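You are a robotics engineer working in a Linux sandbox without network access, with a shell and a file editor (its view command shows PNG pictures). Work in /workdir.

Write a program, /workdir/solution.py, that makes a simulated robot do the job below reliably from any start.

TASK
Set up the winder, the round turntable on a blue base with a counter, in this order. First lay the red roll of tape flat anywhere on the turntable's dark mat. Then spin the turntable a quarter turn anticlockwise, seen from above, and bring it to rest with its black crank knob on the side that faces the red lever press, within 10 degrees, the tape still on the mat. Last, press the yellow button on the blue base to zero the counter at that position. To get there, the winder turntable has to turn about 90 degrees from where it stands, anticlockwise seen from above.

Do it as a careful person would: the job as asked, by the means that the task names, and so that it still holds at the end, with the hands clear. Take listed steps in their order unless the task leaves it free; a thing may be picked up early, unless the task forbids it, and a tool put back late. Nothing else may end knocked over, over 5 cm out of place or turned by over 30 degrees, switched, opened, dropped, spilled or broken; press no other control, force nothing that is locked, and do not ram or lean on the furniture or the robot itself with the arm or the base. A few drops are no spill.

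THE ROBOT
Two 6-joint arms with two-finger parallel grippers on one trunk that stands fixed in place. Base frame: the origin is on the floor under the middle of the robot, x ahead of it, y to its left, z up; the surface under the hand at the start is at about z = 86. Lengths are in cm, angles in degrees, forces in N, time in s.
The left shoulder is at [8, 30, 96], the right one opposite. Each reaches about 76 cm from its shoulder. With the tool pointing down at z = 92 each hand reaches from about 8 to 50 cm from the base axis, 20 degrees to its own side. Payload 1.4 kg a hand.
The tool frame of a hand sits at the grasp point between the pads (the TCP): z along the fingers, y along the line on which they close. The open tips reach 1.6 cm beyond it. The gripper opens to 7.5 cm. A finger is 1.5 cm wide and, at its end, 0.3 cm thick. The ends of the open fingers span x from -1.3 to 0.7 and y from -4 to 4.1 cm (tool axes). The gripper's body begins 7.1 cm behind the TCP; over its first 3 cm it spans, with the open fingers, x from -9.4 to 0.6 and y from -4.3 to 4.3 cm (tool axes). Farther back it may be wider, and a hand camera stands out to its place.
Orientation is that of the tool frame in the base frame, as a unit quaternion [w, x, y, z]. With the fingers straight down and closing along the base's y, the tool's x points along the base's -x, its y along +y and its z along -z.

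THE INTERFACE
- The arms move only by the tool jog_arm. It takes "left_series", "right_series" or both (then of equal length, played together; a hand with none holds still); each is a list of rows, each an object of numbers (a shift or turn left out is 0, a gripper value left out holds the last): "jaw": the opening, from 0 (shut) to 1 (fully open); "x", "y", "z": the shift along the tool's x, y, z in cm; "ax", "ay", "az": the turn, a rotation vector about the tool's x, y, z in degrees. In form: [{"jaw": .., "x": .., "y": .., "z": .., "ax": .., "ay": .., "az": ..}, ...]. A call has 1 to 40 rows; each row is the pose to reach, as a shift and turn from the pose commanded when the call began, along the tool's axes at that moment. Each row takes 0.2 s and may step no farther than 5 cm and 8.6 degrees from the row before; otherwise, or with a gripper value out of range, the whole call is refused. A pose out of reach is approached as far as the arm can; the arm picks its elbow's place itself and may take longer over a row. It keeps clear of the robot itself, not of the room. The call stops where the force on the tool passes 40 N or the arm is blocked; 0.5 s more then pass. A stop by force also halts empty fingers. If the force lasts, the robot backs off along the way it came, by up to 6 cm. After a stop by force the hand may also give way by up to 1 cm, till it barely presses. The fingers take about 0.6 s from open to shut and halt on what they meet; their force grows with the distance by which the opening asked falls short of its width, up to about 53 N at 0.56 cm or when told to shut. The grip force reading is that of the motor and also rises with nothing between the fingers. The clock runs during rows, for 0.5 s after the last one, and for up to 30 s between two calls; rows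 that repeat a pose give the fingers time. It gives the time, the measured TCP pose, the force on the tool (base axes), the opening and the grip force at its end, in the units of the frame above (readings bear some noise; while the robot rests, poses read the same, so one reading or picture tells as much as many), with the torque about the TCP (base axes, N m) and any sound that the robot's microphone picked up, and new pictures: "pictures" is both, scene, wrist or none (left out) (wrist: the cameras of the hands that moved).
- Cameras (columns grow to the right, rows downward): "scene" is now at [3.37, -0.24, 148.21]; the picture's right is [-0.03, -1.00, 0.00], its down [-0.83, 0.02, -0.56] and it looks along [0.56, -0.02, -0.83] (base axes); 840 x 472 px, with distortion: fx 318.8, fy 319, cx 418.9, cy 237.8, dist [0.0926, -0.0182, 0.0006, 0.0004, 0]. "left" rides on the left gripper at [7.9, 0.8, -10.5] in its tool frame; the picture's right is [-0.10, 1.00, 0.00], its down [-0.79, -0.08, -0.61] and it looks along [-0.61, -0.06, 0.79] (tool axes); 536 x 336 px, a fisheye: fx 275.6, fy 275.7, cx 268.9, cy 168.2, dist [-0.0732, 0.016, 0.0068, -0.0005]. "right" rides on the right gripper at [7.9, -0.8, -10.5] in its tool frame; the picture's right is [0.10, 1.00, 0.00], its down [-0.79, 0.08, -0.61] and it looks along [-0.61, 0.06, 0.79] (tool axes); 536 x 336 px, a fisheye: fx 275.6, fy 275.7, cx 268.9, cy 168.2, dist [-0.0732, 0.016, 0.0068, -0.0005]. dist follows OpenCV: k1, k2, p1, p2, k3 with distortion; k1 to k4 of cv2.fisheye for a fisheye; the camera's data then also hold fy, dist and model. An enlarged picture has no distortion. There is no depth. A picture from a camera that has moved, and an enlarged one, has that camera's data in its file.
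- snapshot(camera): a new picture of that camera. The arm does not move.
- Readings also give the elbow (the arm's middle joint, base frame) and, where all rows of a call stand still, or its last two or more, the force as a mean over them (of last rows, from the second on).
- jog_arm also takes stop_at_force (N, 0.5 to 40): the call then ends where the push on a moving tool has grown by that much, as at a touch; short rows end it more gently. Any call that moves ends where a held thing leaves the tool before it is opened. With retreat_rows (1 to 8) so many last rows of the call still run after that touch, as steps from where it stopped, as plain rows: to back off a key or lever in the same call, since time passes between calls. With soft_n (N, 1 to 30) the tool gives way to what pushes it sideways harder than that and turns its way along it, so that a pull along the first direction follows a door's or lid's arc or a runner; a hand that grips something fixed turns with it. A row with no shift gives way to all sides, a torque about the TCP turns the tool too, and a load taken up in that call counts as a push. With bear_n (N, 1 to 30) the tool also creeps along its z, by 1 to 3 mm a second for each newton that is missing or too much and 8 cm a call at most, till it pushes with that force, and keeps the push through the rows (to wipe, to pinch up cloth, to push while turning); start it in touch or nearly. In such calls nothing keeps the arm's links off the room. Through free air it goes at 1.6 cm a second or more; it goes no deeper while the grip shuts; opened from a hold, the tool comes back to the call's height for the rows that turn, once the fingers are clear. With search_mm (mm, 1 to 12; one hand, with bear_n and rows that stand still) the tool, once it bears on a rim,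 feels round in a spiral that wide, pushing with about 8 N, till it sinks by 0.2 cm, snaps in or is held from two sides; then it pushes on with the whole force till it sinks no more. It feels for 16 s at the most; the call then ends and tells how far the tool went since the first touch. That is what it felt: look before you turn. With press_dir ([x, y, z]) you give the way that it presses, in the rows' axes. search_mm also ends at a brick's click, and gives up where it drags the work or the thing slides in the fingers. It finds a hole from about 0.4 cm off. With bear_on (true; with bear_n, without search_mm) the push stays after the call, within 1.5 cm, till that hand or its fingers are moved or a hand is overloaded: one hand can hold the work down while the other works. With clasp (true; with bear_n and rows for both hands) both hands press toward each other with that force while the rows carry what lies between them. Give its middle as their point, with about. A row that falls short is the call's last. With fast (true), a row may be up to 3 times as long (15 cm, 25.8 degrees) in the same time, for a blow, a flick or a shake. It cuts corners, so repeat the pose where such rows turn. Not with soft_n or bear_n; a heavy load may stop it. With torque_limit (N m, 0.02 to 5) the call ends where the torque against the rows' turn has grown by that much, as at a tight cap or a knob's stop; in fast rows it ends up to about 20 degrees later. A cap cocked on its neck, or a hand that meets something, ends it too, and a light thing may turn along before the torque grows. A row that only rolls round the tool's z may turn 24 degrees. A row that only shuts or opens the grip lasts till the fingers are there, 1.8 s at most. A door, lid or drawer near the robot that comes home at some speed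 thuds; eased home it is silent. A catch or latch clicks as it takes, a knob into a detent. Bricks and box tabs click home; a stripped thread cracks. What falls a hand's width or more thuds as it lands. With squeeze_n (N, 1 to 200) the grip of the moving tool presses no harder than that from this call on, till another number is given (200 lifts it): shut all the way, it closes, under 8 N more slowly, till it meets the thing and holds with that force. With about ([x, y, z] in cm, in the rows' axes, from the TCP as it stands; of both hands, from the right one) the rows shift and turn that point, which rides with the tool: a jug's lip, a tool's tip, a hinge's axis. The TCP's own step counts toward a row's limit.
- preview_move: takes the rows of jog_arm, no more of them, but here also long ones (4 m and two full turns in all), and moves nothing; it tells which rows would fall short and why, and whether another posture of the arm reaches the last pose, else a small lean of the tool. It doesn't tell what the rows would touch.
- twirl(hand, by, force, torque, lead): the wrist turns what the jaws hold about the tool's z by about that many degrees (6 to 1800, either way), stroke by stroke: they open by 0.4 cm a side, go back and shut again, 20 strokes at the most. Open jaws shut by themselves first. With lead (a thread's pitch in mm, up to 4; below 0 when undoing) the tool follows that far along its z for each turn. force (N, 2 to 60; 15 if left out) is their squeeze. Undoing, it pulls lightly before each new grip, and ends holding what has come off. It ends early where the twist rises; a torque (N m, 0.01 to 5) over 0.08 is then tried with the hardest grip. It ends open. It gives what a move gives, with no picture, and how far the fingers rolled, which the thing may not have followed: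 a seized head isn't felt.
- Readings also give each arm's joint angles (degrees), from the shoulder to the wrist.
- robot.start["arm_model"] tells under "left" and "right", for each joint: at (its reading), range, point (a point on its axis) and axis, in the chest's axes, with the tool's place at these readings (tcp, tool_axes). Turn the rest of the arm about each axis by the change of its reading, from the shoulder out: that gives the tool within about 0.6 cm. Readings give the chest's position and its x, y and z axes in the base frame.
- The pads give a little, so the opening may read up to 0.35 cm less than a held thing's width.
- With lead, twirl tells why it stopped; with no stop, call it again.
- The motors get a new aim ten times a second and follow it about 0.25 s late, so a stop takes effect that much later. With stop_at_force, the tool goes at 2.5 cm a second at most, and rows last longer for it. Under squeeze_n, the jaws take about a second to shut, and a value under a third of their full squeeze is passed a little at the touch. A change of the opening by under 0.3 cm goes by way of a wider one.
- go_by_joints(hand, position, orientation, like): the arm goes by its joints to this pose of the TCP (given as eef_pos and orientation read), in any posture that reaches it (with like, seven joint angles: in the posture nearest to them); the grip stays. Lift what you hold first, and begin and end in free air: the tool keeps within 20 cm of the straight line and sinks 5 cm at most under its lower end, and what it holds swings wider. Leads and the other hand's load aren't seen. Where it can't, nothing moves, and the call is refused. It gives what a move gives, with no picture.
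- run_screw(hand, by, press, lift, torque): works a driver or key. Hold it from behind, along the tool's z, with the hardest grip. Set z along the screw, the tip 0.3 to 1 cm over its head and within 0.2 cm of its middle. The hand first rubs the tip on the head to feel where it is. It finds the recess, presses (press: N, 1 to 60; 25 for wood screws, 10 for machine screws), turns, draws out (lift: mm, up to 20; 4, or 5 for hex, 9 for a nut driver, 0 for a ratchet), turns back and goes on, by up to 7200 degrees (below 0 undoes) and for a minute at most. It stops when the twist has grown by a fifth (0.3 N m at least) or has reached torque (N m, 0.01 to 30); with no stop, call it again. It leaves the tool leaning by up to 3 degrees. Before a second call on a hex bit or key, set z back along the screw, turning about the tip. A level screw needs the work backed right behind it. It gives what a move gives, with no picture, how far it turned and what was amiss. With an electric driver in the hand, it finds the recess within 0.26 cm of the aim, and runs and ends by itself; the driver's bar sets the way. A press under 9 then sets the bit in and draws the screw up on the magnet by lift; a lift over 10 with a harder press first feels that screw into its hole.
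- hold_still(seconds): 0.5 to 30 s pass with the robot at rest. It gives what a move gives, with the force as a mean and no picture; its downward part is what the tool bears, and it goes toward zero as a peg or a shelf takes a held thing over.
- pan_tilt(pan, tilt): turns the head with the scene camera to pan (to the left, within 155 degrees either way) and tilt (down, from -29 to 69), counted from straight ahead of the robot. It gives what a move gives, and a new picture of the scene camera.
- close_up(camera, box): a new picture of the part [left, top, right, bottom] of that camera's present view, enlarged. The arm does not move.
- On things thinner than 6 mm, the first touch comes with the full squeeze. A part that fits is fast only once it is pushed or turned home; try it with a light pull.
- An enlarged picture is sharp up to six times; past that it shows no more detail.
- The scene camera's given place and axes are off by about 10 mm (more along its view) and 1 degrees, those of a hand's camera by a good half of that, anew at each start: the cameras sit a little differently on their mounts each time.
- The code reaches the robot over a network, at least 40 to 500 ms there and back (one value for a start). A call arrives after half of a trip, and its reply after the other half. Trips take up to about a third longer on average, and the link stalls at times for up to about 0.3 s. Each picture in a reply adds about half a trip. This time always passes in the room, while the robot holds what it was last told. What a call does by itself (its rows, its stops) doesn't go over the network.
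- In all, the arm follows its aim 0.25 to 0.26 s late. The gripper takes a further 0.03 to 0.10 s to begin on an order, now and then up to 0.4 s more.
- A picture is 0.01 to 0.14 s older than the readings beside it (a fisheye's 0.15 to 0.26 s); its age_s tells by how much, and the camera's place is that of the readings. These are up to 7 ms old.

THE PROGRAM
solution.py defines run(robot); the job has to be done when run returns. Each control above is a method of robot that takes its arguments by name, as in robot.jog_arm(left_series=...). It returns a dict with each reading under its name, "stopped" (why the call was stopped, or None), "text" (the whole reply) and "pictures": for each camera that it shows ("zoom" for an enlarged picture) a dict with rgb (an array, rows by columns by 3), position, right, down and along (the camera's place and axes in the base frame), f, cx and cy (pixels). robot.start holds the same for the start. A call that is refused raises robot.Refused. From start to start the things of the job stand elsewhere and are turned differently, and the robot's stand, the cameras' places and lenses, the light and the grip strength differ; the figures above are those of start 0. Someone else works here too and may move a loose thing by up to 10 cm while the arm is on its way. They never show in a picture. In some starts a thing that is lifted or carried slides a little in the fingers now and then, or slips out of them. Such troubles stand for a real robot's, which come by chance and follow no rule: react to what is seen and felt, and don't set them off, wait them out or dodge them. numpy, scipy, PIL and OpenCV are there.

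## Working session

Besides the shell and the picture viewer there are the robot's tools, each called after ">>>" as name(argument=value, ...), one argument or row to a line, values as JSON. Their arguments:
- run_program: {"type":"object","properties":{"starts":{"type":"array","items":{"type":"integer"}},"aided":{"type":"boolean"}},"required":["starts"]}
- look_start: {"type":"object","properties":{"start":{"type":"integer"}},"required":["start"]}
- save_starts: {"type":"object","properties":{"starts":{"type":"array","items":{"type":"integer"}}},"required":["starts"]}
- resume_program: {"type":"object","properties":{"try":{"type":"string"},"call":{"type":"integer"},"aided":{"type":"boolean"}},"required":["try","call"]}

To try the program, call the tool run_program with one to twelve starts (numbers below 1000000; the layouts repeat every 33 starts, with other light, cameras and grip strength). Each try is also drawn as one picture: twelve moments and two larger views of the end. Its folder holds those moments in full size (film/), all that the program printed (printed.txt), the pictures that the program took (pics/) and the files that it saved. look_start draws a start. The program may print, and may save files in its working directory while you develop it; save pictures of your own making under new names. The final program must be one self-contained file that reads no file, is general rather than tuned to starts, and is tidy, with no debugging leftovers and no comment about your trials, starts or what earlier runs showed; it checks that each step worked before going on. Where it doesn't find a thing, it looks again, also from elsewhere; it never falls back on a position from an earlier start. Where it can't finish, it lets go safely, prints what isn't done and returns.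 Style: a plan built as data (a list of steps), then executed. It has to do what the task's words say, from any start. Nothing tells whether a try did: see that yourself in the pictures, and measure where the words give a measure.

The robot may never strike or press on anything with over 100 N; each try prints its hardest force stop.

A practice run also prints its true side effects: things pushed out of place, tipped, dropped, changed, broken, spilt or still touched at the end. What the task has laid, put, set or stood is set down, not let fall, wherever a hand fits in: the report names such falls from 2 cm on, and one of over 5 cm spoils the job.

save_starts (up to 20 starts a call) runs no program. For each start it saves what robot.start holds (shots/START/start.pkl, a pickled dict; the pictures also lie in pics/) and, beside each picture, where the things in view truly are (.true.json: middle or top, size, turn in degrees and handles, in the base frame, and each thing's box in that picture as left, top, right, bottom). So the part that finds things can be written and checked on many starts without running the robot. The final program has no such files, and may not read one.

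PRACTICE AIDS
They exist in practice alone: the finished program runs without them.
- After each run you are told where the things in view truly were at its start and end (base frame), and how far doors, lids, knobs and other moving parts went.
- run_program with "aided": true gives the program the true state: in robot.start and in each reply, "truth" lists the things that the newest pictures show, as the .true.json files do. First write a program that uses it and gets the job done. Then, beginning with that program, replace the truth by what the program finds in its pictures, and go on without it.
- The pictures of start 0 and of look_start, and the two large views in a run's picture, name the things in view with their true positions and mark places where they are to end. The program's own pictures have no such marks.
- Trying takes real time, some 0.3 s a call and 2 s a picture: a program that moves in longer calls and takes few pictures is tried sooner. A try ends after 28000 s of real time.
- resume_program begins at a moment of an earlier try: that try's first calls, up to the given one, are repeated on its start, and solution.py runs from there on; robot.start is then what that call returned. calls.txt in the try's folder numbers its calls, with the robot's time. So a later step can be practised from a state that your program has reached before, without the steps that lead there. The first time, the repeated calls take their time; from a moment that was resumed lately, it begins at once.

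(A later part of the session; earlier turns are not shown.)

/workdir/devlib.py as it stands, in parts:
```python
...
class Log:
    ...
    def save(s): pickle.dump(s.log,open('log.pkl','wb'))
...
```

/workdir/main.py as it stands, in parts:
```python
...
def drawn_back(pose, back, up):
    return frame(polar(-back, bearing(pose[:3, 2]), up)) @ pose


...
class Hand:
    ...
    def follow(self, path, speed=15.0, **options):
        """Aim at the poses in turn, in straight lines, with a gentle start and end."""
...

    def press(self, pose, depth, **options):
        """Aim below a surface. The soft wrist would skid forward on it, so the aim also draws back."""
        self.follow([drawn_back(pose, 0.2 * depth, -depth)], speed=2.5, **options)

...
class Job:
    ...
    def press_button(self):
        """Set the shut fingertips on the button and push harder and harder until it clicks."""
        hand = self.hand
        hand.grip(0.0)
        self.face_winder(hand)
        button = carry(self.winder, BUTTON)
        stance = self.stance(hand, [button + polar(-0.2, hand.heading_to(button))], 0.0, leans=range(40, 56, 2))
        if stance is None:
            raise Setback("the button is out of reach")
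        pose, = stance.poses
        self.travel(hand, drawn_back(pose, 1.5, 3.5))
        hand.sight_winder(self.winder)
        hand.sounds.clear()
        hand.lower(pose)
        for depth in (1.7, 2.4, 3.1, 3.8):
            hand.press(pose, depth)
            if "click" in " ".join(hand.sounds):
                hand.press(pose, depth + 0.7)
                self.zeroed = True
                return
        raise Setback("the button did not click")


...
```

>>> resume_program(
  try="032_start145",
  call=82,
)

```text
start 145: the program ran to its end; ended at 148 s after 0 calls; force stops 1, the hardest at 40 N; side effects: winder reset is still touched; picture: runs/035_start145/film.png
truly, at the start (base frame, cm): insulating tape middle [45.3, -15.8, 86.9], turned 120.0 degrees; winder mat top [77.0, -12.0, 91.3], turned -90.0 degrees; winder turntable middle [76.8, -12.0, 91.0], turned to 0.0 degrees (shut 0.0, open 360.0); counter reset button middle [60.9, -15.5, 89.7], slid to -0.0 (shut 0.0, open 0.3); red cut wire middle [57.3, 15.5, 86.2]; black cut heat-shrink sleeve middle [56.7, 45.5, 86.4]; red cut heat-shrink sleeve middle [59.0, 43.5, 86.4]; black cut wire middle [58.2, 14.8, 86.2]; blue cut heat-shrink sleeve middle [61.3, 41.5, 86.4]; yellow cut wire middle [59.1, 14.1, 86.2]; test splice middle [57.7, -48.2, 86.8], turned -94.0 degrees; cut length of spiral wrap middle [62.9, 15.5, 86.3]; press ram middle [66.5, -42.0, 101.5], slid to -0.0 (shut 0.0, open 3.8); test splice middle [57.7, -63.2, 86.8], turned -89.0 degrees; blue tubing reel middle [74.5, 13.0, 87.4], turned -90.0 degrees; press lever middle [66.8, -45.6, 114.0], turned to -0.0 degrees (shut 0.0, open 70.0)
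truly, at the end (base frame, cm): insulating tape middle [83.1, -15.6, 92.3], turned -145.0 degrees; winder mat top [77.0, -12.0, 91.3], turned 0.0 degrees; winder turntable middle [77.0, -12.2, 91.0], turned to 90.4 degrees (shut 0.0, open 360.0); counter reset button middle [60.9, -15.5, 89.7], slid to 0.06 (shut 0.0, open 0.3); press ram middle [66.5, -42.0, 101.5], slid to -0.0 (shut 0.0, open 3.8); yellow cut wire middle [59.1, 14.1, 86.2]; black cut wire middle [58.2, 14.8, 86.2]; cut length of spiral wrap middle [62.9, 15.5, 86.3]; red cut wire middle [57.3, 15.5, 86.2]; blue tubing reel middle [74.5, 13.0, 87.4], turned -90.0 degrees; black cut heat-shrink sleeve middle [56.7, 45.5, 86.4]; press lever middle [66.8, -45.6, 114.0], turned to -0.0 degrees (shut 0.0, open 70.0); red cut heat-shrink sleeve middle [59.0, 43.5, 86.4]; blue cut heat-shrink sleeve middle [61.3, 41.5, 86.4]; masking tape middle [100.5, -14.5, 87.2], turned -90.0 degrees; black tubing reel middle [97.5, -34.0, 87.8], turned -104.0 degrees
truly, parts that move: winder turntable turns from 0 (shut) to 360 (open) degrees: 0 at the start, 0 to 90.4 on the way, 90.4 at the end; counter reset button slides from 0 (shut) to 3 (open) mm: -0 at the start, -0 to 3 on the way, 0.6 at the end; press ram slides from 0 (shut) to 38 (open) mm: -0 at the start, -0 to -0 on the way, -0 at the end; press lever turns from 0 (shut) to 70 (open) degrees: -0 at the start, -0 to -0 on the way, -0 at the end
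t: 147.9
right_eef_pos: [61.04, -15.33, 91.59]
right_orientation: [0.362, -0.101, 0.926, 0.043]
right_contact_force: [0.4, -0.6, 1.0]
right_torque: [0.0, 0.03, 0.01]
right_width: 0.0
right_finger_force: 0.0
right_joint angles: [15.2, 40.1, 0.0, 72.6, 24.6, 91.5, 2.2]
right_elbow: [24.29, -25.0, 116.2]
right joints allow a turn about the tool's z of: [110.0, -120.0]
heard: click
stops so far: 1, the hardest at 40 N
stopped in row 3 (right hand): the force on the tool passed its limit at 40 N (the readings are from after the stop); the commanded pose is now the measured one
```

View /workdir/runs/032_start145/film/09_147s.png

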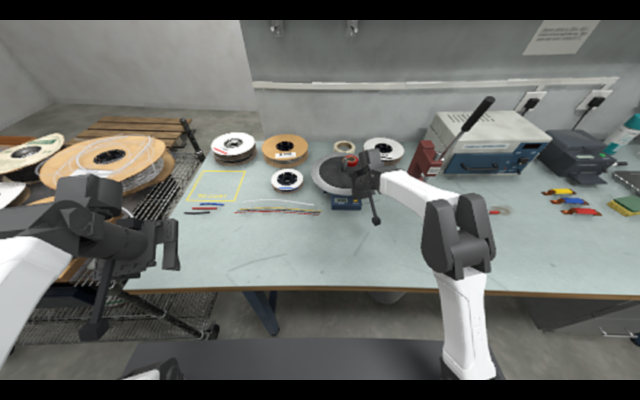

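```bash
cd /workdir && cat > solution.py <<'E'
import numpy as np
from scipy.spatial.transform import Rotation
def run(robot):
    r = robot.start
    def show(tag, r):
        print(tag, r["t"], r["right_eef_pos"], r["right_contact_force"], r.get("heard"), (r["stopped"] or "")[:75])
    def push(r, down, shares, **k):
        w, *xyz = r["right_orientation"]; R = Rotation.from_quat([*xyz, w]).as_matrix()
        h = R[:, 2] * [1, 1, 0]; h /= np.linalg.norm(h)
        d = R.T @ (-0.2 * down * h - [0, 0, down])
        return robot.jog_arm(right_series=[dict(zip("xyz", map(float, d * s))) for s in shares], **k)
    S = [0.3, 0.7, 1, 1]
    for i in range(4):
        r = push(r, 0.7, S); show("extra", r)
        if r["stopped"]: break
        r = robot.hold_still(seconds=1); show("hold ", r)
        r = push(r, -3.6, [0.2, 0.4, 0.6, 0.8, 1, 1]); show("up   ", r)
        r = push(r, 1.2, [0.2, 0.4, 0.6, 0.8, 1, 1]); show("down ", r)
        r = push(r, 1.7, [0.16, 0.37, 0.63, 0.84, 1, 1]); show("press", r)
    r = push(r, -5, [0.2, 0.4, 0.6, 0.8, 1, 1])
E
python3 - <<'E'
import glob,re,collections,numpy as np
c=collections.Counter(); 
for f in sorted(glob.glob('/workdir/runs/0[23]*/notes.txt')):
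    L=open(f).read().split('\n')
    k=[(l.count('click'),re.search(r' F \[([^\]]*)\]',l).group(1)) for l in L if l.startswith('  #') and 'heard' in l and 'click' in l and ' F [' in l]
    c[tuple(x[0] for x in k)]+=1
print(c.most_common())
E
```

```text
[((1,), 22), ((), 5), ((2,), 4), ((2, 1), 4), ((4,), 1), ((3,), 1), ((4, 2), 1)]
```

>>> resume_program(
  try="032_start145",
  call=81,
)

```text
start 145: the program ran to its end; ended at 150 s after 2 calls; force stops 1, the hardest at 40 N; side effects: none; picture: runs/036_start145/film.png
truly, at the start (base frame, cm): insulating tape middle [45.3, -15.8, 86.9], turned 120.0 degrees; winder mat top [77.0, -12.0, 91.3], turned -90.0 degrees; winder turntable middle [76.8, -12.0, 91.0], turned to 0.0 degrees (shut 0.0, open 360.0); counter reset button middle [60.9, -15.5, 89.7], slid to -0.0 (shut 0.0, open 0.3); red cut wire middle [57.3, 15.5, 86.2]; black cut heat-shrink sleeve middle [56.7, 45.5, 86.4]; red cut heat-shrink sleeve middle [59.0, 43.5, 86.4]; black cut wire middle [58.2, 14.8, 86.2]; blue cut heat-shrink sleeve middle [61.3, 41.5, 86.4]; yellow cut wire middle [59.1, 14.1, 86.2]; test splice middle [57.7, -48.2, 86.8], turned -94.0 degrees; cut length of spiral wrap middle [62.9, 15.5, 86.3]; press ram middle [66.5, -42.0, 101.5], slid to -0.0 (shut 0.0, open 3.8); test splice middle [57.7, -63.2, 86.8], turned -89.0 degrees; blue tubing reel middle [74.5, 13.0, 87.4], turned -90.0 degrees; press lever middle [66.8, -45.6, 114.0], turned to -0.0 degrees (shut 0.0, open 70.0)
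truly, at the end (base frame, cm): insulating tape middle [83.1, -15.6, 92.3], turned -145.0 degrees; winder mat top [77.0, -12.0, 91.3], turned 0.0 degrees; winder turntable middle [77.0, -12.2, 91.0], turned to 90.4 degrees (shut 0.0, open 360.0); counter reset button middle [60.9, -15.5, 89.7], slid to -0.0 (shut 0.0, open 0.3); press ram middle [66.5, -42.0, 101.5], slid to -0.0 (shut 0.0, open 3.8); yellow cut wire middle [59.1, 14.1, 86.2]; black cut wire middle [58.2, 14.8, 86.2]; blue tubing reel middle [74.5, 13.0, 87.4], turned -90.0 degrees; cut length of spiral wrap middle [62.9, 15.5, 86.3]; red cut wire middle [57.3, 15.5, 86.2]; press lever middle [66.8, -45.6, 114.0], turned to -0.0 degrees (shut 0.0, open 70.0); black cut heat-shrink sleeve middle [56.7, 45.5, 86.4]; red cut heat-shrink sleeve middle [59.0, 43.5, 86.4]; blue cut heat-shrink sleeve middle [61.3, 41.5, 86.4]; masking tape middle [100.5, -14.5, 87.2], turned -90.0 degrees; black tubing reel middle [97.5, -34.0, 87.8], turned -104.0 degrees
truly, parts that move: winder turntable turns from 0 (shut) to 360 (open) degrees: 0 at the start, 0 to 90.4 on the way, 90.4 at the end; counter reset button slides from 0 (shut) to 3 (open) mm: -0 at the start, -0 to 3 on the way, -0 at the end; press ram slides from 0 (shut) to 38 (open) mm: -0 at the start, -0 to -0 on the way, -0 at the end; press lever turns from 0 (shut) to 70 (open) degrees: -0 at the start, -0 to -0 on the way, -0 at the end
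extra 147.9 [61.04, -15.32, 91.58] [-0.3, -0.1, 0.3] click stopped in row 3 (right hand): the force on the tool passed its limit at 40
```

```bash
cd /workdir && cat > btn.py <<'E'
import sys,re,numpy as np
num=lambda t:[float(x) for x in re.findall(r'-?\d+\.?\d*',t)]
for run in sys.argv[1:]:
    try: L=open(run+'/notes.txt').read().split('\n')
    except OSError: continue
    ins=[i for i,l in enumerate(L) if l.startswith('inspect')]
    seg=L[ins[-2]:ins[-1]]
    v=num(L[ins[0]].split('knob')[0]); piv=np.array(v[:3]); yaw=np.radians(v[3])
    b=piv+[-16.1*np.cos(yaw)+3.5*np.sin(yaw),-16.1*np.sin(yaw)-3.5*np.cos(yaw),-1.25]
    out=[]
    for i,l in enumerate(seg):
        if l.startswith(('lower','press')):
            if l.startswith('lower'):
                h=np.radians(num(l.split('head')[1])[0]); lean=num(l.split('lean')[1])[0]
            d=np.array(num(l.split('tip')[1])[:3])-b
            F=num(re.search(r' F \[([^\]]*)\]',seg[i-1]).group(1))
            out.append('%5.2f %5.2f %5.2f Fz%4.1f c%d'%(d[0]*np.cos(h)+d[1]*np.sin(h),-d[0]*np.sin(h)+d[1]*np.cos(h),d[2],F[2],seg[i-1].count('click')))
    print(run[5:],'L%d'%lean,' | '.join(out))
E
python3 btn.py runs/029_* runs/030_* runs/033_*
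```

```text
029_start100 L40 -0.18 -0.05  0.25 Fz-1.4 c0 |  0.11 -0.05 -0.22 Fz 6.0 c1 |  0.10 -0.08 -0.26 Fz 6.5 c0
029_start101 L42 -0.18 -0.09  0.18 Fz-0.8 c0 |  0.05 -0.14 -0.20 Fz 4.3 c2 |  0.04 -0.17 -0.24 Fz 5.8 c0
029_start102 L40 -0.13 -0.07  0.13 Fz 0.5 c0 |  0.10 -0.12 -0.19 Fz 6.1 c1 |  0.08 -0.13 -0.25 Fz 7.0 c0
029_start103 L46 -0.05 -0.04  0.27 Fz 0.9 c0 |  0.08 -0.08 -0.25 Fz 3.8 c4 |  0.08 -0.14 -0.26 Fz 6.0 c0
029_start104 L40 -0.21 -0.03  0.11 Fz 0.1 c0 |  0.08  0.02 -0.20 Fz 4.7 c1 |  0.09  0.04 -0.26 Fz 7.3 c0
029_start105 L42  0.02 -0.09  0.45 Fz 2.5 c0 |  0.06 -0.15 -0.13 Fz 4.8 c1 |  0.05 -0.17 -0.15 Fz 5.9 c0
029_start106 L40 -0.08 -0.04 -0.09 Fz 3.5 c2 | -0.11 -0.11 -0.16 Fz 5.8 c0 | -0.08 -0.11 -0.20 Fz 5.5 c0
029_start107 L40  0.06 -0.10  0.30 Fz 0.6 c0 |  0.14 -0.05 -0.13 Fz 6.0 c1 |  0.13 -0.03 -0.16 Fz 7.0 c0
029_start108 L40 -0.12 -0.07  0.19 Fz-1.2 c0 |  0.10 -0.19 -0.18 Fz 4.3 c1 |  0.10 -0.18 -0.23 Fz 5.6 c0
029_start109 L40 -0.02  0.00  0.54 Fz 2.5 c0 |  0.02 -0.13 -0.09 Fz 6.1 c1 |  0.03 -0.12 -0.16 Fz 6.2 c0
029_start110 L40 -0.06  0.03  0.30 Fz 1.3 c0 |  0.08  0.05 -0.09 Fz 4.4 c2 |  0.15  0.03 -0.12 Fz 7.4 c0
029_start111 L40 -0.04 -0.09  0.21 Fz 0.1 c0 |  0.14 -0.07 -0.26 Fz 2.6 c1 |  0.14 -0.13 -0.29 Fz 6.1 c0
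030_start112 L40  0.05 -0.01  0.16 Fz 2.0 c0 |  0.14 -0.10 -0.19 Fz 4.8 c1 |  0.22 -0.06 -0.23 Fz 5.9 c0
030_start113 L42 -0.19 -0.04  0.32 Fz 1.5 c0 | -0.01 -0.00 -0.12 Fz 5.2 c3 |  0.03 -0.04 -0.14 Fz 6.4 c0
030_start114 L40 -0.05  0.04  0.19 Fz 1.0 c0 |  0.24  0.08 -0.14 Fz 5.0 c2 |  0.25  0.07 -0.21 Fz 7.6 c0
030_start115 L40 -0.01  0.01  0.16 Fz-0.3 c0 |  0.16 -0.00 -0.21 Fz 5.0 c1 |  0.16  0.02 -0.24 Fz 6.2 c0
030_start116 L40 -0.17 -0.03  0.16 Fz 0.0 c0 |  0.10 -0.07 -0.18 Fz 4.8 c2 |  0.17 -0.07 -0.21 Fz 5.9 c1
030_start117 L40 -0.23  0.06  0.16 Fz 0.0 c0 |  0.10  0.15 -0.18 Fz 5.5 c2 |  0.19  0.10 -0.22 Fz 5.8 c1
030_start118 L40 -0.08 -0.03  0.33 Fz 0.6 c0 |  0.03  0.02 -0.22 Fz 5.7 c1 |  0.01 -0.01 -0.25 Fz 7.0 c0
030_start119 L42 -0.13  0.03  0.42 Fz 1.8 c0 |  0.09  0.03 -0.14 Fz 6.4 c1 |  0.16  0.10 -0.21 Fz 5.0 c0
030_start120 L40 -0.01  0.19  0.00 Fz 2.3 c0 |  0.55  0.29 -0.29 Fz 5.8 c4 |  1.10  0.34 -0.46 Fz 4.3 c2
030_start121 L40 -0.04  0.14  0.27 Fz 1.5 c0 |  0.16  0.18 -0.15 Fz 4.4 c1 |  0.17  0.16 -0.21 Fz 5.5 c0
030_start122 L42 -0.06  0.04  0.22 Fz-0.9 c0 |  0.19  0.12 -0.06 Fz 3.2 c1 |  0.21  0.15 -0.09 Fz 4.6 c0
030_start123 L40  0.02  0.02  0.20 Fz 0.9 c0 |  0.11  0.03 -0.20 Fz 5.4 c1 |  0.11  0.03 -0.23 Fz 6.2 c0
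033_start145 L40  0.08 -0.11  0.26 Fz 0.9 c0 |  0.17 -0.12 -0.14 Fz 4.8 c2 |  0.34 -0.17 -0.16 Fz 6.2 c1
```

```bash
cd /workdir && python3 - <<'E'
s=open('solution.py').read()
s=s[:s.index('    S = [0.3')]+'''    r = push(r, 0.3, [0.5, 1, 1]); show("extra", r)
    r = robot.hold_still(seconds=0.5); show("hold ", r)
    for i in range(6):
        if r["stopped"]: break
        r = push(r, 0.15, [0.5, 1, 1]); show("more ", r)
    r = push(r, -5, [0.2, 0.4, 0.6, 0.8, 1, 1])
'''
open('solution.py','w').write(s)
E
```

```text
(no output)
```

>>> resume_program(
  try="032_start145",
  call=81,
)

```text
start 145: the program ran to its end; ended at 158 s after 9 calls; force stops 0; side effects: none; picture: runs/037_start145/film.png
truly, at the start (base frame, cm): insulating tape middle [45.3, -15.8, 86.9], turned 120.0 degrees; winder mat top [77.0, -12.0, 91.3], turned -90.0 degrees; winder turntable middle [76.8, -12.0, 91.0], turned to 0.0 degrees (shut 0.0, open 360.0); counter reset button middle [60.9, -15.5, 89.7], slid to -0.0 (shut 0.0, open 0.3); red cut wire middle [57.3, 15.5, 86.2]; black cut heat-shrink sleeve middle [56.7, 45.5, 86.4]; red cut heat-shrink sleeve middle [59.0, 43.5, 86.4]; black cut wire middle [58.2, 14.8, 86.2]; blue cut heat-shrink sleeve middle [61.3, 41.5, 86.4]; yellow cut wire middle [59.1, 14.1, 86.2]; test splice middle [57.7, -48.2, 86.8], turned -94.0 degrees; cut length of spiral wrap middle [62.9, 15.5, 86.3]; press ram middle [66.5, -42.0, 101.5], slid to -0.0 (shut 0.0, open 3.8); test splice middle [57.7, -63.2, 86.8], turned -89.0 degrees; blue tubing reel middle [74.5, 13.0, 87.4], turned -90.0 degrees; press lever middle [66.8, -45.6, 114.0], turned to -0.0 degrees (shut 0.0, open 70.0)
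truly, at the end (base frame, cm): insulating tape middle [83.1, -15.6, 92.3], turned -145.0 degrees; winder mat top [77.0, -12.0, 91.3], turned 0.0 degrees; winder turntable middle [77.0, -12.2, 91.0], turned to 90.4 degrees (shut 0.0, open 360.0); counter reset button middle [60.9, -15.5, 89.7], slid to -0.0 (shut 0.0, open 0.3); press ram middle [66.5, -42.0, 101.5], slid to -0.0 (shut 0.0, open 3.8); yellow cut wire middle [59.1, 14.1, 86.2]; black cut wire middle [58.2, 14.8, 86.2]; cut length of spiral wrap middle [62.9, 15.5, 86.3]; red cut wire middle [57.3, 15.5, 86.2]; blue tubing reel middle [74.5, 13.0, 87.4], turned -90.0 degrees; black cut heat-shrink sleeve middle [56.7, 45.5, 86.4]; press lever middle [66.8, -45.6, 114.0], turned to -0.0 degrees (shut 0.0, open 70.0); red cut heat-shrink sleeve middle [59.0, 43.5, 86.4]; blue cut heat-shrink sleeve middle [61.3, 41.5, 86.4]; masking tape middle [100.5, -14.5, 87.2], turned -90.0 degrees; black tubing reel middle [97.5, -34.0, 87.8], turned -104.0 degrees
truly, parts that move: winder turntable turns from 0 (shut) to 360 (open) degrees: 0 at the start, 0 to 90.4 on the way, 90.4 at the end; counter reset button slides from 0 (shut) to 3 (open) mm: -0 at the start, -0 to 3 on the way, -0 at the end; press ram slides from 0 (shut) to 38 (open) mm: -0 at the start, -0 to -0 on the way, -0 at the end; press lever turns from 0 (shut) to 70 (open) degrees: -0 at the start, -0 to -0 on the way, -0 at the end
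extra 147.9 [60.81, -15.38, 91.27] [2.8, 1.0, 5.6] None 
hold  149.0 [60.81, -15.38, 91.28] [3.5, 0.5, 5.0] None 
more  150.2 [60.81, -15.36, 91.28] [3.1, 1.5, 5.1] None 
more  151.3 [60.84, -15.32, 91.25] [3.1, 1.2, 5.8] None 
more  152.5 [60.89, -15.36, 91.25] [4.0, 1.2, 6.3] None 
more  153.6 [60.91, -15.35, 91.24] [3.6, 1.7, 6.4] None 
more  154.8 [60.91, -15.34, 91.22] [2.8, 0.4, 6.3] None 
more  156.0 [60.93, -15.33, 91.22] [2.7, -0.7, 7.1] None
```

```bash
cd /workdir && python3 - <<'E'
s=open('main.py').read()
def rep(a,b):
    global s
    assert s.count(a)==1,a; s=s.replace(a,b)
rep('''    def press(self, pose, depth, **options):''','''    def press(self, pose, depth, speed=2.5, **options):''')
rep('''        self.follow([drawn_back(pose, 0.2 * depth, -depth)], speed=2.5, **options)''','''        self.follow([drawn_back(pose, 0.2 * depth, -depth)], speed, **options)''')
rep('''        """Set the shut fingertips on the button and push harder and harder until it clicks."""''','''        """Set the shut fingertips on the button and slowly push harder until it clicks, then a little more."""''')
rep('''            hand.press(pose, depth)
''','''            hand.press(pose, depth, speed=0.6)
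''')
rep('''                hand.press(pose, depth + 0.7)
''','''                hand.press(pose, depth + 0.3, speed=0.6)
''')
open('main.py','w').write(s)
E
diff main_v6.py main.py; cat main.py devtail.py > solution.py
```

```text
495c495
<     def press(self, pose, depth, **options):
---
>     def press(self, pose, depth, speed=2.5, **options):
497c497
<         self.follow([drawn_back(pose, 0.2 * depth, -depth)], speed=2.5, **options)
---
>         self.follow([drawn_back(pose, 0.2 * depth, -depth)], speed, **options)
900c900
<         """Set the shut fingertips on the button and push harder and harder until it clicks."""
---
>         """Set the shut fingertips on the button and slowly push harder until it clicks, then a little more."""
914c914
<             hand.press(pose, depth)
---
>             hand.press(pose, depth, speed=0.6)
916c916
<                 hand.press(pose, depth + 0.7)
---
>                 hand.press(pose, depth + 0.3, speed=0.6)
```

>>> run_program(
  starts=[145,120,116,117,103,113],
)

```text
start 145: the program ran to its end; ended at 132 s after 69 calls; force stops 0; side effects: none; picture: runs/038_start145/film.png
truly, at the start (base frame, cm): insulating tape middle [45.3, -15.8, 86.9], turned 120.0 degrees; winder mat top [77.0, -12.0, 91.3], turned -90.0 degrees; winder turntable middle [76.8, -12.0, 91.0], turned to 0.0 degrees (shut 0.0, open 360.0); counter reset button middle [60.9, -15.5, 89.7], slid to -0.0 (shut 0.0, open 0.3); red cut wire middle [57.3, 15.5, 86.2]; black cut heat-shrink sleeve middle [56.7, 45.5, 86.4]; red cut heat-shrink sleeve middle [59.0, 43.5, 86.4]; black cut wire middle [58.2, 14.8, 86.2]; blue cut heat-shrink sleeve middle [61.3, 41.5, 86.4]; yellow cut wire middle [59.1, 14.1, 86.2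]; test splice middle [57.7, -48.2, 86.8], turned -94.0 degrees; cut length of spiral wrap middle [62.9, 15.5, 86.3]; press ram middle [66.5, -42.0, 101.5], slid to -0.0 (shut 0.0, open 3.8); test splice middle [57.7, -63.2, 86.8], turned -89.0 degrees; blue tubing reel middle [74.5, 13.0, 87.4], turned -90.0 degrees; press lever middle [66.8, -45.6, 114.0], turned to -0.0 degrees (shut 0.0, open 70.0)
truly, at the end (base frame, cm): insulating tape middle [83.3, -15.7, 92.3], turned -144.0 degrees; winder mat top [77.0, -12.0, 91.3], turned 1.0 degrees; winder turntable middle [77.0, -12.2, 91.0], turned to 90.6 degrees (shut 0.0, open 360.0); counter reset button middle [60.9, -15.5, 89.7], slid to -0.0 (shut 0.0, open 0.3); black cut heat-shrink sleeve middle [56.7, 45.5, 86.4]; red cut heat-shrink sleeve middle [59.0, 43.5, 86.4]; test splice middle [57.7, -48.2, 86.8], turned -94.0 degrees; blue cut heat-shrink sleeve middle [61.3, 41.5, 86.4]; red cut wire middle [57.3, 15.5, 86.2]; press ram middle [66.5, -42.0, 101.5], slid to -0.0 (shut 0.0, open 3.8); black cut wire middle [58.2, 14.8, 86.2]; yellow cut wire middle [59.1, 14.1, 86.2]; press lever middle [66.8, -45.6, 114.0], turned to -0.0 degrees (shut 0.0, open 70.0)
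truly, parts that move: winder turntable turns from 0 (shut) to 360 (open) degrees: 0 at the start, -4.2 to 90.9 on the way, 90.6 at the end; counter reset button slides from 0 (shut) to 3 (open) mm: -0 at the start, -0 to 3 on the way, -0 at the end; press ram slides from 0 (shut) to 38 (open) mm: -0 at the start, -0 to -0 on the way, -0 at the end; press lever turns from 0 (shut) to 70 (open) degrees: -0 at the start, -0 to -0 on the way, -0 at the end
Done.

start 120: the program ran to its end; ended at 141 s after 74 calls; force stops 0; side effects: none; picture: runs/038_start120/film.png
truly, at the start (base frame, cm): insulating tape middle [38.1, 24.1, 86.9], turned 13.0 degrees; winder mat top [77.0, 13.0, 91.3], turned -90.0 degrees; winder turntable middle [76.8, 13.0, 91.0], turned to 0.0 degrees (shut 0.0, open 360.0); counter reset button middle [60.9, 9.5, 89.7], slid to -0.0 (shut 0.0, open 0.3); test splice middle [48.0, -20.0, 86.8], turned -89.0 degrees; test splice middle [48.0, -5.0, 86.8], turned -94.0 degrees; red cut wire middle [57.3, 40.5, 86.2]; black cut wire middle [58.2, 39.8, 86.2]; yellow cut wire middle [59.1, 39.1, 86.2]; press ram middle [66.5, -17.0, 101.5], slid to -0.0 (shut 0.0, open 3.8); cut length of spiral wrap middle [62.9, 40.5, 86.3]; press lever middle [66.8, -20.6, 114.0], turned to -0.0 degrees (shut 0.0, open 70.0); oven tray middle [82.0, -42.3, 92.5], slid to 0.0 (shut 0.0, open 16.5); blue tubing reel middle [74.5, 38.0, 87.4], turned -90.0 degrees
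truly, at the end (base frame, cm): insulating tape middle [70.7, 10.6, 92.3], turned 97.0 degrees; winder mat top [77.0, 13.0, 91.3], turned 0.0 degrees; winder turntable middle [77.0, 12.8, 91.0], turned to 89.8 degrees (shut 0.0, open 360.0); counter reset button middle [60.9, 9.5, 89.7], slid to -0.0 (shut 0.0, open 0.3); test splice middle [48.0, -20.0, 86.8], turned -89.0 degrees; red cut wire middle [57.3, 40.5, 86.2]; black cut wire middle [58.2, 39.8, 86.2]; yellow cut wire middle [59.1, 39.1, 86.2]; cut length of spiral wrap middle [62.9, 40.5, 86.3]; test splice middle [48.0, -5.0, 86.8], turned -94.0 degrees; press ram middle [66.5, -17.0, 101.5], slid to -0.0 (shut 0.0, open 3.8); press lever middle [66.8, -20.6, 114.0], turned to -0.0 degrees (shut 0.0, open 70.0)
truly, parts that move: winder turntable turns from 0 (shut) to 360 (open) degrees: 0 at the start, -3.5 to 90 on the way, 89.8 at the end; counter reset button slides from 0 (shut) to 3 (open) mm: -0 at the start, -0 to 3 on the way, -0 at the end; press ram slides from 0 (shut) to 38 (open) mm: -0 at the start, -0 to -0 on the way, -0 at the end; press lever turns from 0 (shut) to 70 (open) degrees: -0 at the start, -0 to -0 on the way, -0 at the end; oven tray slides from 0 (shut) to 165 (open) mm: 0 at the start, 0 to 0 on the way, 0 at the end
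Done.

start 116: the program ran to its end; ended at 139 s after 68 calls; force stops 0; side effects: none; picture: runs/038_start116/film.png
truly, at the start (base frame, cm): insulating tape middle [32.5, 19.7, 86.9], turned -34.0 degrees; winder mat top [77.0, -7.0, 91.3], turned -90.0 degrees; winder turntable middle [76.8, -7.0, 91.0], turned to 0.0 degrees (shut 0.0, open 360.0); counter reset button middle [60.9, -10.5, 89.7], slid to -0.0 (shut 0.0, open 0.3); test splice middle [49.0, -25.0, 86.8], turned -94.0 degrees; test splice middle [49.0, -40.0, 86.8], turned -89.0 degrees; red cut wire middle [57.3, 20.5, 86.2]; black cut wire middle [58.2, 19.8, 86.2]; yellow cut wire middle [59.1, 19.1, 86.2]; cut length of spiral wrap middle [62.9, 20.5, 86.3]; black cut heat-shrink sleeve middle [56.7, 50.5, 86.4]; red cut heat-shrink sleeve middle [59.0, 48.5, 86.4]; blue cut heat-shrink sleeve middle [61.3, 46.5, 86.4]; press ram middle [66.5, -37.0, 101.5], slid to -0.0 (shut 0.0, open 3.8); blue tubing reel middle [74.5, 18.0, 87.4], turned -90.0 degrees; press lever middle [66.8, -40.6, 114.0], turned to -0.0 degrees (shut 0.0, open 70.0)
truly, at the end (base frame, cm): insulating tape middle [82.8, -11.5, 92.3], turned 9.0 degrees; winder mat top [77.0, -7.0, 91.3], turned -1.0 degrees; winder turntable middle [77.0, -7.2, 91.0], turned to 88.9 degrees (shut 0.0, open 360.0); counter reset button middle [60.9, -10.5, 89.7], slid to -0.0 (shut 0.0, open 0.3); test splice middle [49.0, -40.0, 86.8], turned -89.0 degrees; test splice middle [49.0, -25.0, 86.8], turned -94.0 degrees; black cut heat-shrink sleeve middle [56.7, 50.5, 86.4]; red cut wire middle [57.3, 20.5, 86.2]; red cut heat-shrink sleeve middle [59.0, 48.5, 86.4]; black cut wire middle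 [58.2, 19.8, 86.2]; press ram middle [66.5, -37.0, 101.5], slid to -0.0 (shut 0.0, open 3.8); yellow cut wire middle [59.1, 19.1, 86.2]; blue cut heat-shrink sleeve middle [61.3, 46.5, 86.4]; press lever middle [66.8, -40.6, 114.0], turned to -0.0 degrees (shut 0.0, open 70.0); cut length of spiral wrap middle [62.9, 20.5, 86.3]
truly, parts that move: winder turntable turns from 0 (shut) to 360 (open) degrees: 0 at the start, -3.9 to 89.2 on the way, 88.9 at the end; counter reset button slides from 0 (shut) to 3 (open) mm: -0 at the start, -0 to 3 on the way, -0 at the end; press ram slides from 0 (shut) to 38 (open) mm: -0 at the start, -0 to -0 on the way, -0 at the end; press lever turns from 0 (shut) to 70 (open) degrees: -0 at the start, -0 to -0 on the way, -0 at the end
Done.

start 117: the program ran to its end; ended at 162 s after 68 calls; force stops 0; side effects: none; picture: runs/038_start117/film.png
truly, at the start (base frame, cm): insulating tape middle [51.2, -4.9, 86.9], turned 28.0 degrees; winder mat top [77.0, -17.0, 91.3], turned -90.0 degrees; winder turntable middle [76.8, -17.0, 91.0], turned to 0.0 degrees (shut 0.0, open 360.0); counter reset button middle [60.9, -20.5, 89.7], slid to -0.0 (shut 0.0, open 0.3); test splice middle [51.6, -35.0, 86.8], turned -94.0 degrees; black cut heat-shrink sleeve middle [56.7, 40.5, 86.4]; red cut heat-shrink sleeve middle [59.0, 38.5, 86.4]; blue cut heat-shrink sleeve middle [61.3, 36.5, 86.4]; test splice middle [51.6, -50.0, 86.8], turned -89.0 degrees; red cut wire middle [57.3, 10.5, 86.2]; black cut wire middle [58.2, 9.8, 86.2]; yellow cut wire middle [59.1, 9.1, 86.2]; cut length of spiral wrap middle [62.9, 10.5, 86.3]; press ram middle [66.5, -47.0, 101.5], slid to -0.0 (shut 0.0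, open 3.8); blue tubing reel middle [74.5, 8.0, 87.4], turned -90.0 degrees; press lever middle [66.8, -50.6, 114.0], turned to -0.0 degrees (shut 0.0, open 70.0)
truly, at the end (base frame, cm): insulating tape middle [83.2, -20.2, 92.3], turned 96.0 degrees; winder mat top [77.0, -17.0, 91.3], turned 1.0 degrees; winder turntable middle [77.0, -17.2, 91.0], turned to 91.2 degrees (shut 0.0, open 360.0); counter reset button middle [60.9, -20.5, 89.7], slid to -0.0 (shut 0.0, open 0.3); test splice middle [51.6, -35.0, 86.8], turned -94.0 degrees; test splice middle [51.6, -50.0, 86.8], turned -89.0 degrees; black cut heat-shrink sleeve middle [56.7, 40.5, 86.4]; red cut heat-shrink sleeve middle [59.0, 38.5, 86.4]; blue cut heat-shrink sleeve middle [61.3, 36.5, 86.4]; press ram middle [66.5, -47.0, 101.5], slid to -0.0 (shut 0.0, open 3.8); red cut wire middle [57.3, 10.5, 86.2]; black cut wire middle [58.2, 9.8, 86.2]
truly, parts that move: winder turntable turns from 0 (shut) to 360 (open) degrees: 0 at the start, -3.6 to 91.5 on the way, 91.2 at the end; counter reset button slides from 0 (shut) to 3 (open) mm: -0 at the start, -0 to 3 on the way, -0 at the end; press ram slides from 0 (shut) to 38 (open) mm: -0 at the start, -0 to -0 on the way, -0 at the end; press lever turns from 0 (shut) to 70 (open) degrees: -0 at the start, -0 to -0 on the way, -0 at the end
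Done.

start 103: the program ran to its end; ended at 197 s after 96 calls; force stops 0; side effects: none; picture: runs/038_start103/film.png
truly, at the start (base frame, cm): insulating tape middle [47.0, -3.1, 86.9], turned 66.0 degrees; winder mat top [82.0, -12.0, 91.3], turned -90.0 degrees; winder turntable middle [81.8, -12.0, 91.0], turned to 0.0 degrees (shut 0.0, open 360.0); counter reset button middle [65.9, -15.5, 89.7], slid to -0.0 (shut 0.0, open 0.3); test splice middle [62.7, -34.3, 86.8], turned -94.0 degrees; red cut wire middle [62.3, 15.5, 86.2]; black cut heat-shrink sleeve middle [61.7, 45.5, 86.4]; black cut wire middle [63.2, 14.8, 86.2]; red cut heat-shrink sleeve middle [64.0, 43.5, 86.4]; yellow cut wire middle [64.1, 14.1, 86.2]; blue cut heat-shrink sleeve middle [66.3, 41.5, 86.4]; test splice middle [62.7, -49.3, 86.8], turned -89.0 degrees; cut length of spiral wrap middle [67.9, 15.5, 86.3]; press ram middle [71.5, -42.0, 101.5], slid to -0.0 (shut 0.0, open 3.8); blue tubing reel middle [79.5, 13.0, 87.4], turned -90.0 degrees; press lever middle [71.8, -45.6, 114.0], turned to -0.0 degrees (shut 0.0, open 70.0)
truly, at the end (base frame, cm): insulating tape middle [87.6, -17.0, 92.3], turned 145.0 degrees; winder mat top [82.0, -12.0, 91.3], turned -1.0 degrees; winder turntable middle [82.0, -12.2, 91.0], turned to 89.1 degrees (shut 0.0, open 360.0); counter reset button middle [65.9, -15.5, 89.7], slid to -0.0 (shut 0.0, open 0.3); test splice middle [62.7, -34.3, 86.8], turned -94.0 degrees; black cut heat-shrink sleeve middle [61.7, 45.5, 86.4]; red cut heat-shrink sleeve middle [64.0, 43.5, 86.4]; test splice middle [62.7, -49.3, 86.8], turned -89.0 degrees; blue cut heat-shrink sleeve middle [66.3, 41.5, 86.4]
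truly, parts that move: winder turntable turns from 0 (shut) to 360 (open) degrees: 0 at the start, -1.4 to 89.1 on the way, 89.1 at the end; counter reset button slides from 0 (shut) to 3 (open) mm: -0 at the start, -0 to 3 on the way, -0 at the end; press ram slides from 0 (shut) to 38 (open) mm: -0 at the start, -0 to -0 on the way, -0 at the end; press lever turns from 0 (shut) to 70 (open) degrees: -0 at the start, -0 to -0 on the way, -0 at the end
Done.

start 113: the program ran to its end; ended at 140 s after 68 calls; force stops 0; side effects: none; picture: runs/038_start113/film.png
truly, at the start (base frame, cm): insulating tape middle [43.0, 7.0, 86.9], turned -78.0 degrees; winder mat top [77.0, 3.0, 91.3], turned -90.0 degrees; winder turntable middle [76.8, 3.0, 91.0], turned to 0.0 degrees (shut 0.0, open 360.0); counter reset button middle [60.9, -0.5, 89.7], slid to -0.0 (shut 0.0, open 0.3); red cut wire middle [57.3, 30.5, 86.2]; test splice middle [57.7, -28.3, 86.8], turned -94.0 degrees; black cut wire middle [58.2, 29.8, 86.2]; yellow cut wire middle [59.1, 29.1, 86.2]; test splice middle [57.7, -43.3, 86.8], turned -89.0 degrees; cut length of spiral wrap middle [62.9, 30.5, 86.3]; press ram middle [66.5, -27.0, 101.5], slid to -0.0 (shut 0.0, open 3.8); blue cut heat-shrink sleeve middle [61.3, 56.5, 86.4]; red cut heat-shrink sleeve middle [59.0, 58.5, 86.4]; black cut heat-shrink sleeve middle [56.7, 60.5, 86.4]; blue tubing reel middle [74.5, 28.0, 87.4], turned -90.0 degrees; press lever middle [66.8, -30.6, 114.0], turned to -0.0 degrees (shut 0.0, open 70.0)
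truly, at the end (base frame, cm): insulating tape middle [78.7, -5.6, 92.3], turned 16.0 degrees; winder mat top [77.0, 3.0, 91.3], turned 0.0 degrees; winder turntable middle [77.0, 2.8, 91.0], turned to 89.6 degrees (shut 0.0, open 360.0); counter reset button middle [60.9, -0.5, 89.7], slid to -0.0 (shut 0.0, open 0.3); test splice middle [57.7, -28.3, 86.8], turned -94.0 degrees; test splice middle [57.7, -43.3, 86.8], turned -89.0 degrees; red cut wire middle [57.3, 30.5, 86.2]; black cut wire middle [58.2, 29.8, 86.2]; yellow cut wire middle [59.1, 29.1, 86.2]; press ram middle [66.5, -27.0, 101.5], slid to -0.0 (shut 0.0, open 3.8); cut length of spiral wrap middle [62.9, 30.5, 86.3]; press lever middle [66.8, -30.6, 114.0], turned to -0.0 degrees (shut 0.0, open 70.0)
truly, parts that move: winder turntable turns from 0 (shut) to 360 (open) degrees: 0 at the start, -3 to 90.3 on the way, 89.6 at the end; counter reset button slides from 0 (shut) to 3 (open) mm: -0 at the start, -0 to 3 on the way, -0 at the end; press ram slides from 0 (shut) to 38 (open) mm: -0 at the start, -0 to -0 on the way, -0 at the end; press lever turns from 0 (shut) to 70 (open) degrees: -0 at the start, -0 to -0 on the way, -0 at the end
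Done.
```

```bash
cd /workdir && python3 btn.py runs/038_*
```

```text
038_start103 L46  0.01 -0.12  0.30 Fz 0.1 c0 |  0.04 -0.18 -0.26 Fz 4.3 c1 |  0.07 -0.16 -0.26 Fz 5.5 c0
038_start113 L44 -0.18 -0.04  0.51 Fz 1.5 c0 |  0.01 -0.04 -0.10 Fz 5.3 c2 |  0.04 -0.06 -0.11 Fz 5.8 c0
038_start116 L40 -0.15 -0.03  0.13 Fz 0.4 c0 |  0.14 -0.11 -0.25 Fz 6.2 c1 |  0.14 -0.10 -0.27 Fz 6.2 c0
038_start117 L40  0.13  0.02  0.33 Fz 1.2 c0 |  0.22  0.04 -0.19 Fz 5.1 c2 |  0.23  0.05 -0.20 Fz 5.4 c0
038_start120 L40 -0.06  0.01  0.10 Fz 0.8 c0 |  0.18 -0.01 -0.27 Fz 3.5 c2 |  0.20 -0.00 -0.28 Fz 5.4 c0
038_start145 L40 -0.14 -0.17  0.23 Fz-0.1 c0 |  0.33 -0.21 -0.14 Fz 4.7 c3 |  0.38 -0.22 -0.17 Fz 4.6 c0
```

```bash
cd /workdir && grep -v -E '^  #[0-9]+ (hold|snap|pan|close)' runs/038_start113/notes.txt | sed -n '7,62p' | cut -c1-200; ls runs/038_start113/pics | grep zoom.png
```

```text
inspect (array([78.46,  4.17, 91.3 ]), 0.5) knob 180.0 [0.92] tape [-33.59   4.17  -4.9 ] [-0.01 -0.    1.  ] 33.8 [1. 1.] (0.5s)
  #13 22.1 l 18 [54.82, 12.79, 101.33] F [-5.2, 2.0, -2.1] w 7.5 el 77.8 
sight_winder [ 1.12  0.78  0.66 -0.61  0.75  3.36] [0.77 1.  ] [ 55.92  14.   101.86] head -18.2 lean 44.8 (0.1s)
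  #16 24.7 l 3 [54.83, 12.78, 101.35] F [-4.2, 1.9, -1.9] w 7.5 el 77.7 
  #17 27.6 l 11 [38.83, 9.71, 92.47] F [3.3, -2.2, 0.7] w 7.5 el 128.9 
sight_tape [1. 1.] tape [44.43  8.15 87.22] (0.1s)
  #20 30.6 l 5 [40.06, 8.85, 90.49] F [-3.4, 3.9, -0.4] w 7.5 el 128.4 
sight_tape [1. 1.] tape [44.36  8.05 87.26] (0.0s)
  #23 33.9 l 7 [41.91, 7.58, 88.59] F [-3.1, 2.5, 0.4] w 7.5 el 125.6 
  #24 36.0 l 7 [42.55, 7.2, 87.62] F [-4.1, 2.8, -0.1] w 7.5 el 125.0 
lower [43.73  8.4  88.04] head -29.8 lean 46.0 miss [-0.02  0.05  0.11] tip [44.32  8.11 86.62] (0.0s)
  #25 38.2 l 3 [42.81, 6.99, 87.64] F [-1.7, 2.0, 0.5] w 5.95 el 124.6 
  #26 41.2 l 12 [42.57, 7.16, 94.64] F [0.7, 0.7, -2.8] w 5.95 el 114.4 
sight_held_tape [ 0.69  0.   -1.8 ] (0.0s)
spot_on_mat [74.96  8.25 92.21] head -27.2 lean 68.0 spot [-5.17  5.02  0.95] gap 1.1 (0.4s)
  #29 46.0 l 12 [61.18, 13.77, 95.23] F [-4.7, 2.0, 0.1] w 5.95 el 101.0 
sight_held_tape [ 0.2  -0.    1.11] (0.0s)
spot_on_mat [73.   10.05 92.95] head -26.7 lean 62.0 spot [-4.61  5.53  0.95] gap 1.9 (0.5s)
  #32 51.2 l 14 [70.29, 9.61, 96.15] F [-8.6, 2.6, -1.9] w 5.95 el 51.1 
  #33 53.2 l 7 [71.29, 9.18, 93.69] F [-8.8, 2.3, -0.3] w 5.95 el 46.8 
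  #34 55.3 l 7 [72.23, 8.73, 93.72] F [-8.1, 2.4, 0.7] w 5.95 el 43.4 
lower [73.   10.05 92.95] head -26.7 lean 62.0 miss [ 0.41 -0.09  1.25] tip [74.42  9.46 92.95] (0.0s)
  #35 56.9 l 5 [72.42, 8.73, 92.76] F [7.5, -1.5, 1.6] w 5.98 el 48.5 
press tip [74.65  9.45 92.02] aim [73.81  9.64 90.68] (0.0s)
  #36 58.3 l 3 [72.37, 8.76, 92.65] F [8.3, -1.9, 1.8] w 7.48 el 49.2 
  #37 60.7 l 9 [72.35, 8.9, 95.64] F [-2.3, 0.9, -1.6] w 7.48 el 42.0 
  #38 67.8 l 32 [25.6, 34.38, 103.13] F [-0.5, -0.9, -0.2] w 7.48 el 115.1 
inspect (array([78.46,  4.17, 91.3 ]), 0.5) knob 180.8 [0.94] tape [-4.56  5.97  1.18] [-0.01 -0.    1.  ] 7.5 [1. 1.] (0.5s)
  #41 74.2 l 3 [25.47, 34.39, 103.13] F [1.6, -1.6, 0.6] w 0.0 el 115.1 
  #42 78.5 l 18 [53.74, 11.63, 100.84] F [-4.7, 2.3, -1.3] w 0.0 el 82.3 
sight_winder [ 1.    0.7   0.45 -0.74  0.36  3.25] [0.82 1.  ] [ 54.82  12.8  101.19] head -18.9 lean 45.9 (0.1s)
stroke 91.1 [72.17 16.12 92.48] head -19.6 lean 56.0 from 114.3 to -154.6 (1.1s)
  #45 84.2 l 13 [69.52, 15.57, 96.15] F [-8.4, 2.3, -2.5] w 0.0 el 53.1 
  #46 86.2 l 7 [70.57, 15.25, 93.82] F [-8.2, 2.0, -1.1] w 0.0 el 49.1 
  #47 88.5 l 8 [71.22, 14.99, 92.5] F [-8.4, 1.5, 0.5] w 0.0 el 48.2 
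lower [72.17 16.12 92.48] head -19.6 lean 56.0 miss [0.12 0.04 0.38] tip [73.21 15.83 91.49] (0.0s)
  #48 90.5 l 7 [71.89, 15.14, 92.39] F [0.6, -0.6, 2.3] w 0.0 el 54.2 
press tip [73.98 15.97 91.45] aim [72.71 15.92 89.1 ] (0.0s)
  #49 97.9 l 34 [65.26, -2.46, 92.57] F [-10.4, 7.1, 1.4] w 0.0 el 52.6 
  #50 100.6 l 10 [65.28, -2.38, 96.25] F [3.2, -2.5, 0.5] w 0.0 el 44.2 
  #51 107.2 l 30 [25.67, 34.31, 103.28] F [1.7, -1.3, -0.2] w 0.0 el 114.4 
inspect (array([78.46,  4.17, 91.3 ]), 0.5) knob 269.7 [0.94] tape [ 1.58 -8.55  1.05] [-0.01 -0.01  1.  ] 8.7 [1. 1.] (0.5s)
  #54 110.3 l 3 [25.66, 34.31, 103.28] F [2.2, -0.9, 0.0] w 0.0 el 114.4 
  #55 114.5 l 18 [53.75, 11.59, 100.81] F [-6.1, 2.5, -1.7] w 0.0 el 81.7 
sight_winder [ 1.13  0.76  0.57 -0.62  0.67  3.33] [0.8 1. ] [ 54.88  12.82 101.28] head -19.1 lean 45.3 (0.1s)
  #58 118.5 l 10 [59.08, 0.55, 94.98] F [-7.7, 4.6, -2.3] w 0.0 el 52.6 
sight_winder [ 1.22  1.35 -0.02  0.06 -0.17  3.26] [0.83 1.  ] [60.46  2.03 94.96] head -28.2 lean 45.3 (0.1s)
  #61 121.7 l 6 [60.08, -0.36, 93.31] F [-7.8, 3.4, -1.4] w 0.0 el 46.7 
  #62 123.9 l 8 [60.25, -0.63, 92.11] F [0.7, 1.3, 1.5] w 0.0 el 47.8 
lower [61.62  0.92 91.6 ] head -27.6 lean 44.0 miss [-0.01 -0.01  0.5 ] tip [62.21  0.58 90.56] (0.0s)
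  #63 127.6 l 15 [60.39, -0.71, 91.48] F [5.3, -3.1, 5.3] w 0.0 el 51.8  heard: click, click
press tip [62.38  0.49 89.95] aim [61.91  0.77 88.35] (0.0s)
  #64 129.4 l 6 [60.4, -0.73, 91.47] F [6.2, -3.3, 5.8] w 0.0 el 52.6 
press tip [62.4   0.46 89.94] aim [61.86  0.8  88.05] (0.0s)
  #65 132.2 l 11 [60.36, -0.68, 96.07] F [-4.4, 3.2, -2.0] w 0.0 el 40.7 
  #66 138.3 l 27 [25.12, 33.82, 103.68] F [0.6, -0.1, -1.2] w 0.0 el 113.3 
015_zoom.png
051_zoom.png
069_zoom.png
088_zoom.png
```

```bash
cd /workdir && ls runs/038_start113/film | tr '\n' ' '; ls runs/038_start113/pics | grep png | tr '\n' ' '; python3 - <<'E'
from PIL import Image, ImageDraw
import glob
R='/workdir/runs/038_start113/'
names=[R+'pics/051_zoom.png']+[f for f in sorted(glob.glob(R+'pics/05[2-9]_left.png'))]+[R+'pics/069_zoom.png']
W=Image.new('RGB',(1260,620),'black')
for i,n in enumerate(names[:3]):
    im=Image.open(n).convert('RGB'); im.thumbnail((420,310)); ImageDraw.Draw(im).text((3,3),n.split('/')[-1],fill='yellow'); W.paste(im,(420*i,0))
fs=[f for f in sorted(glob.glob(R+'film/*.png')) if 70<int(f.split('_')[-1][:-5])<112]
for i,n in enumerate(fs[:3]):
    im=Image.open(n).convert('RGB').crop((220,110,400,240)).resize((420,303),Image.LANCZOS); ImageDraw.Draw(im).text((3,3),n.split('/')[-1],fill='yellow'); W.paste(im,(420*i,312))
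W.save('/workdir/m113.png')
E
```

```text
00_0s.png 01_10s.png 02_23s.png 03_34s.png 04_47s.png 05_58s.png 06_74s.png 07_86s.png 08_107s.png 09_114s.png 10_138s.png 11_140s.png 000_left.png 000_right.png 000_scene.png 003_left.png 009_right.png 014_scene.png 015_zoom.png 019_left.png 024_left.png 027_left.png 035_left.png 039_left.png 050_scene.png 051_zoom.png 057_left.png 068_scene.png 069_zoom.png 074_left.png 077_left.png 087_scene.png 088_zoom.png 
```

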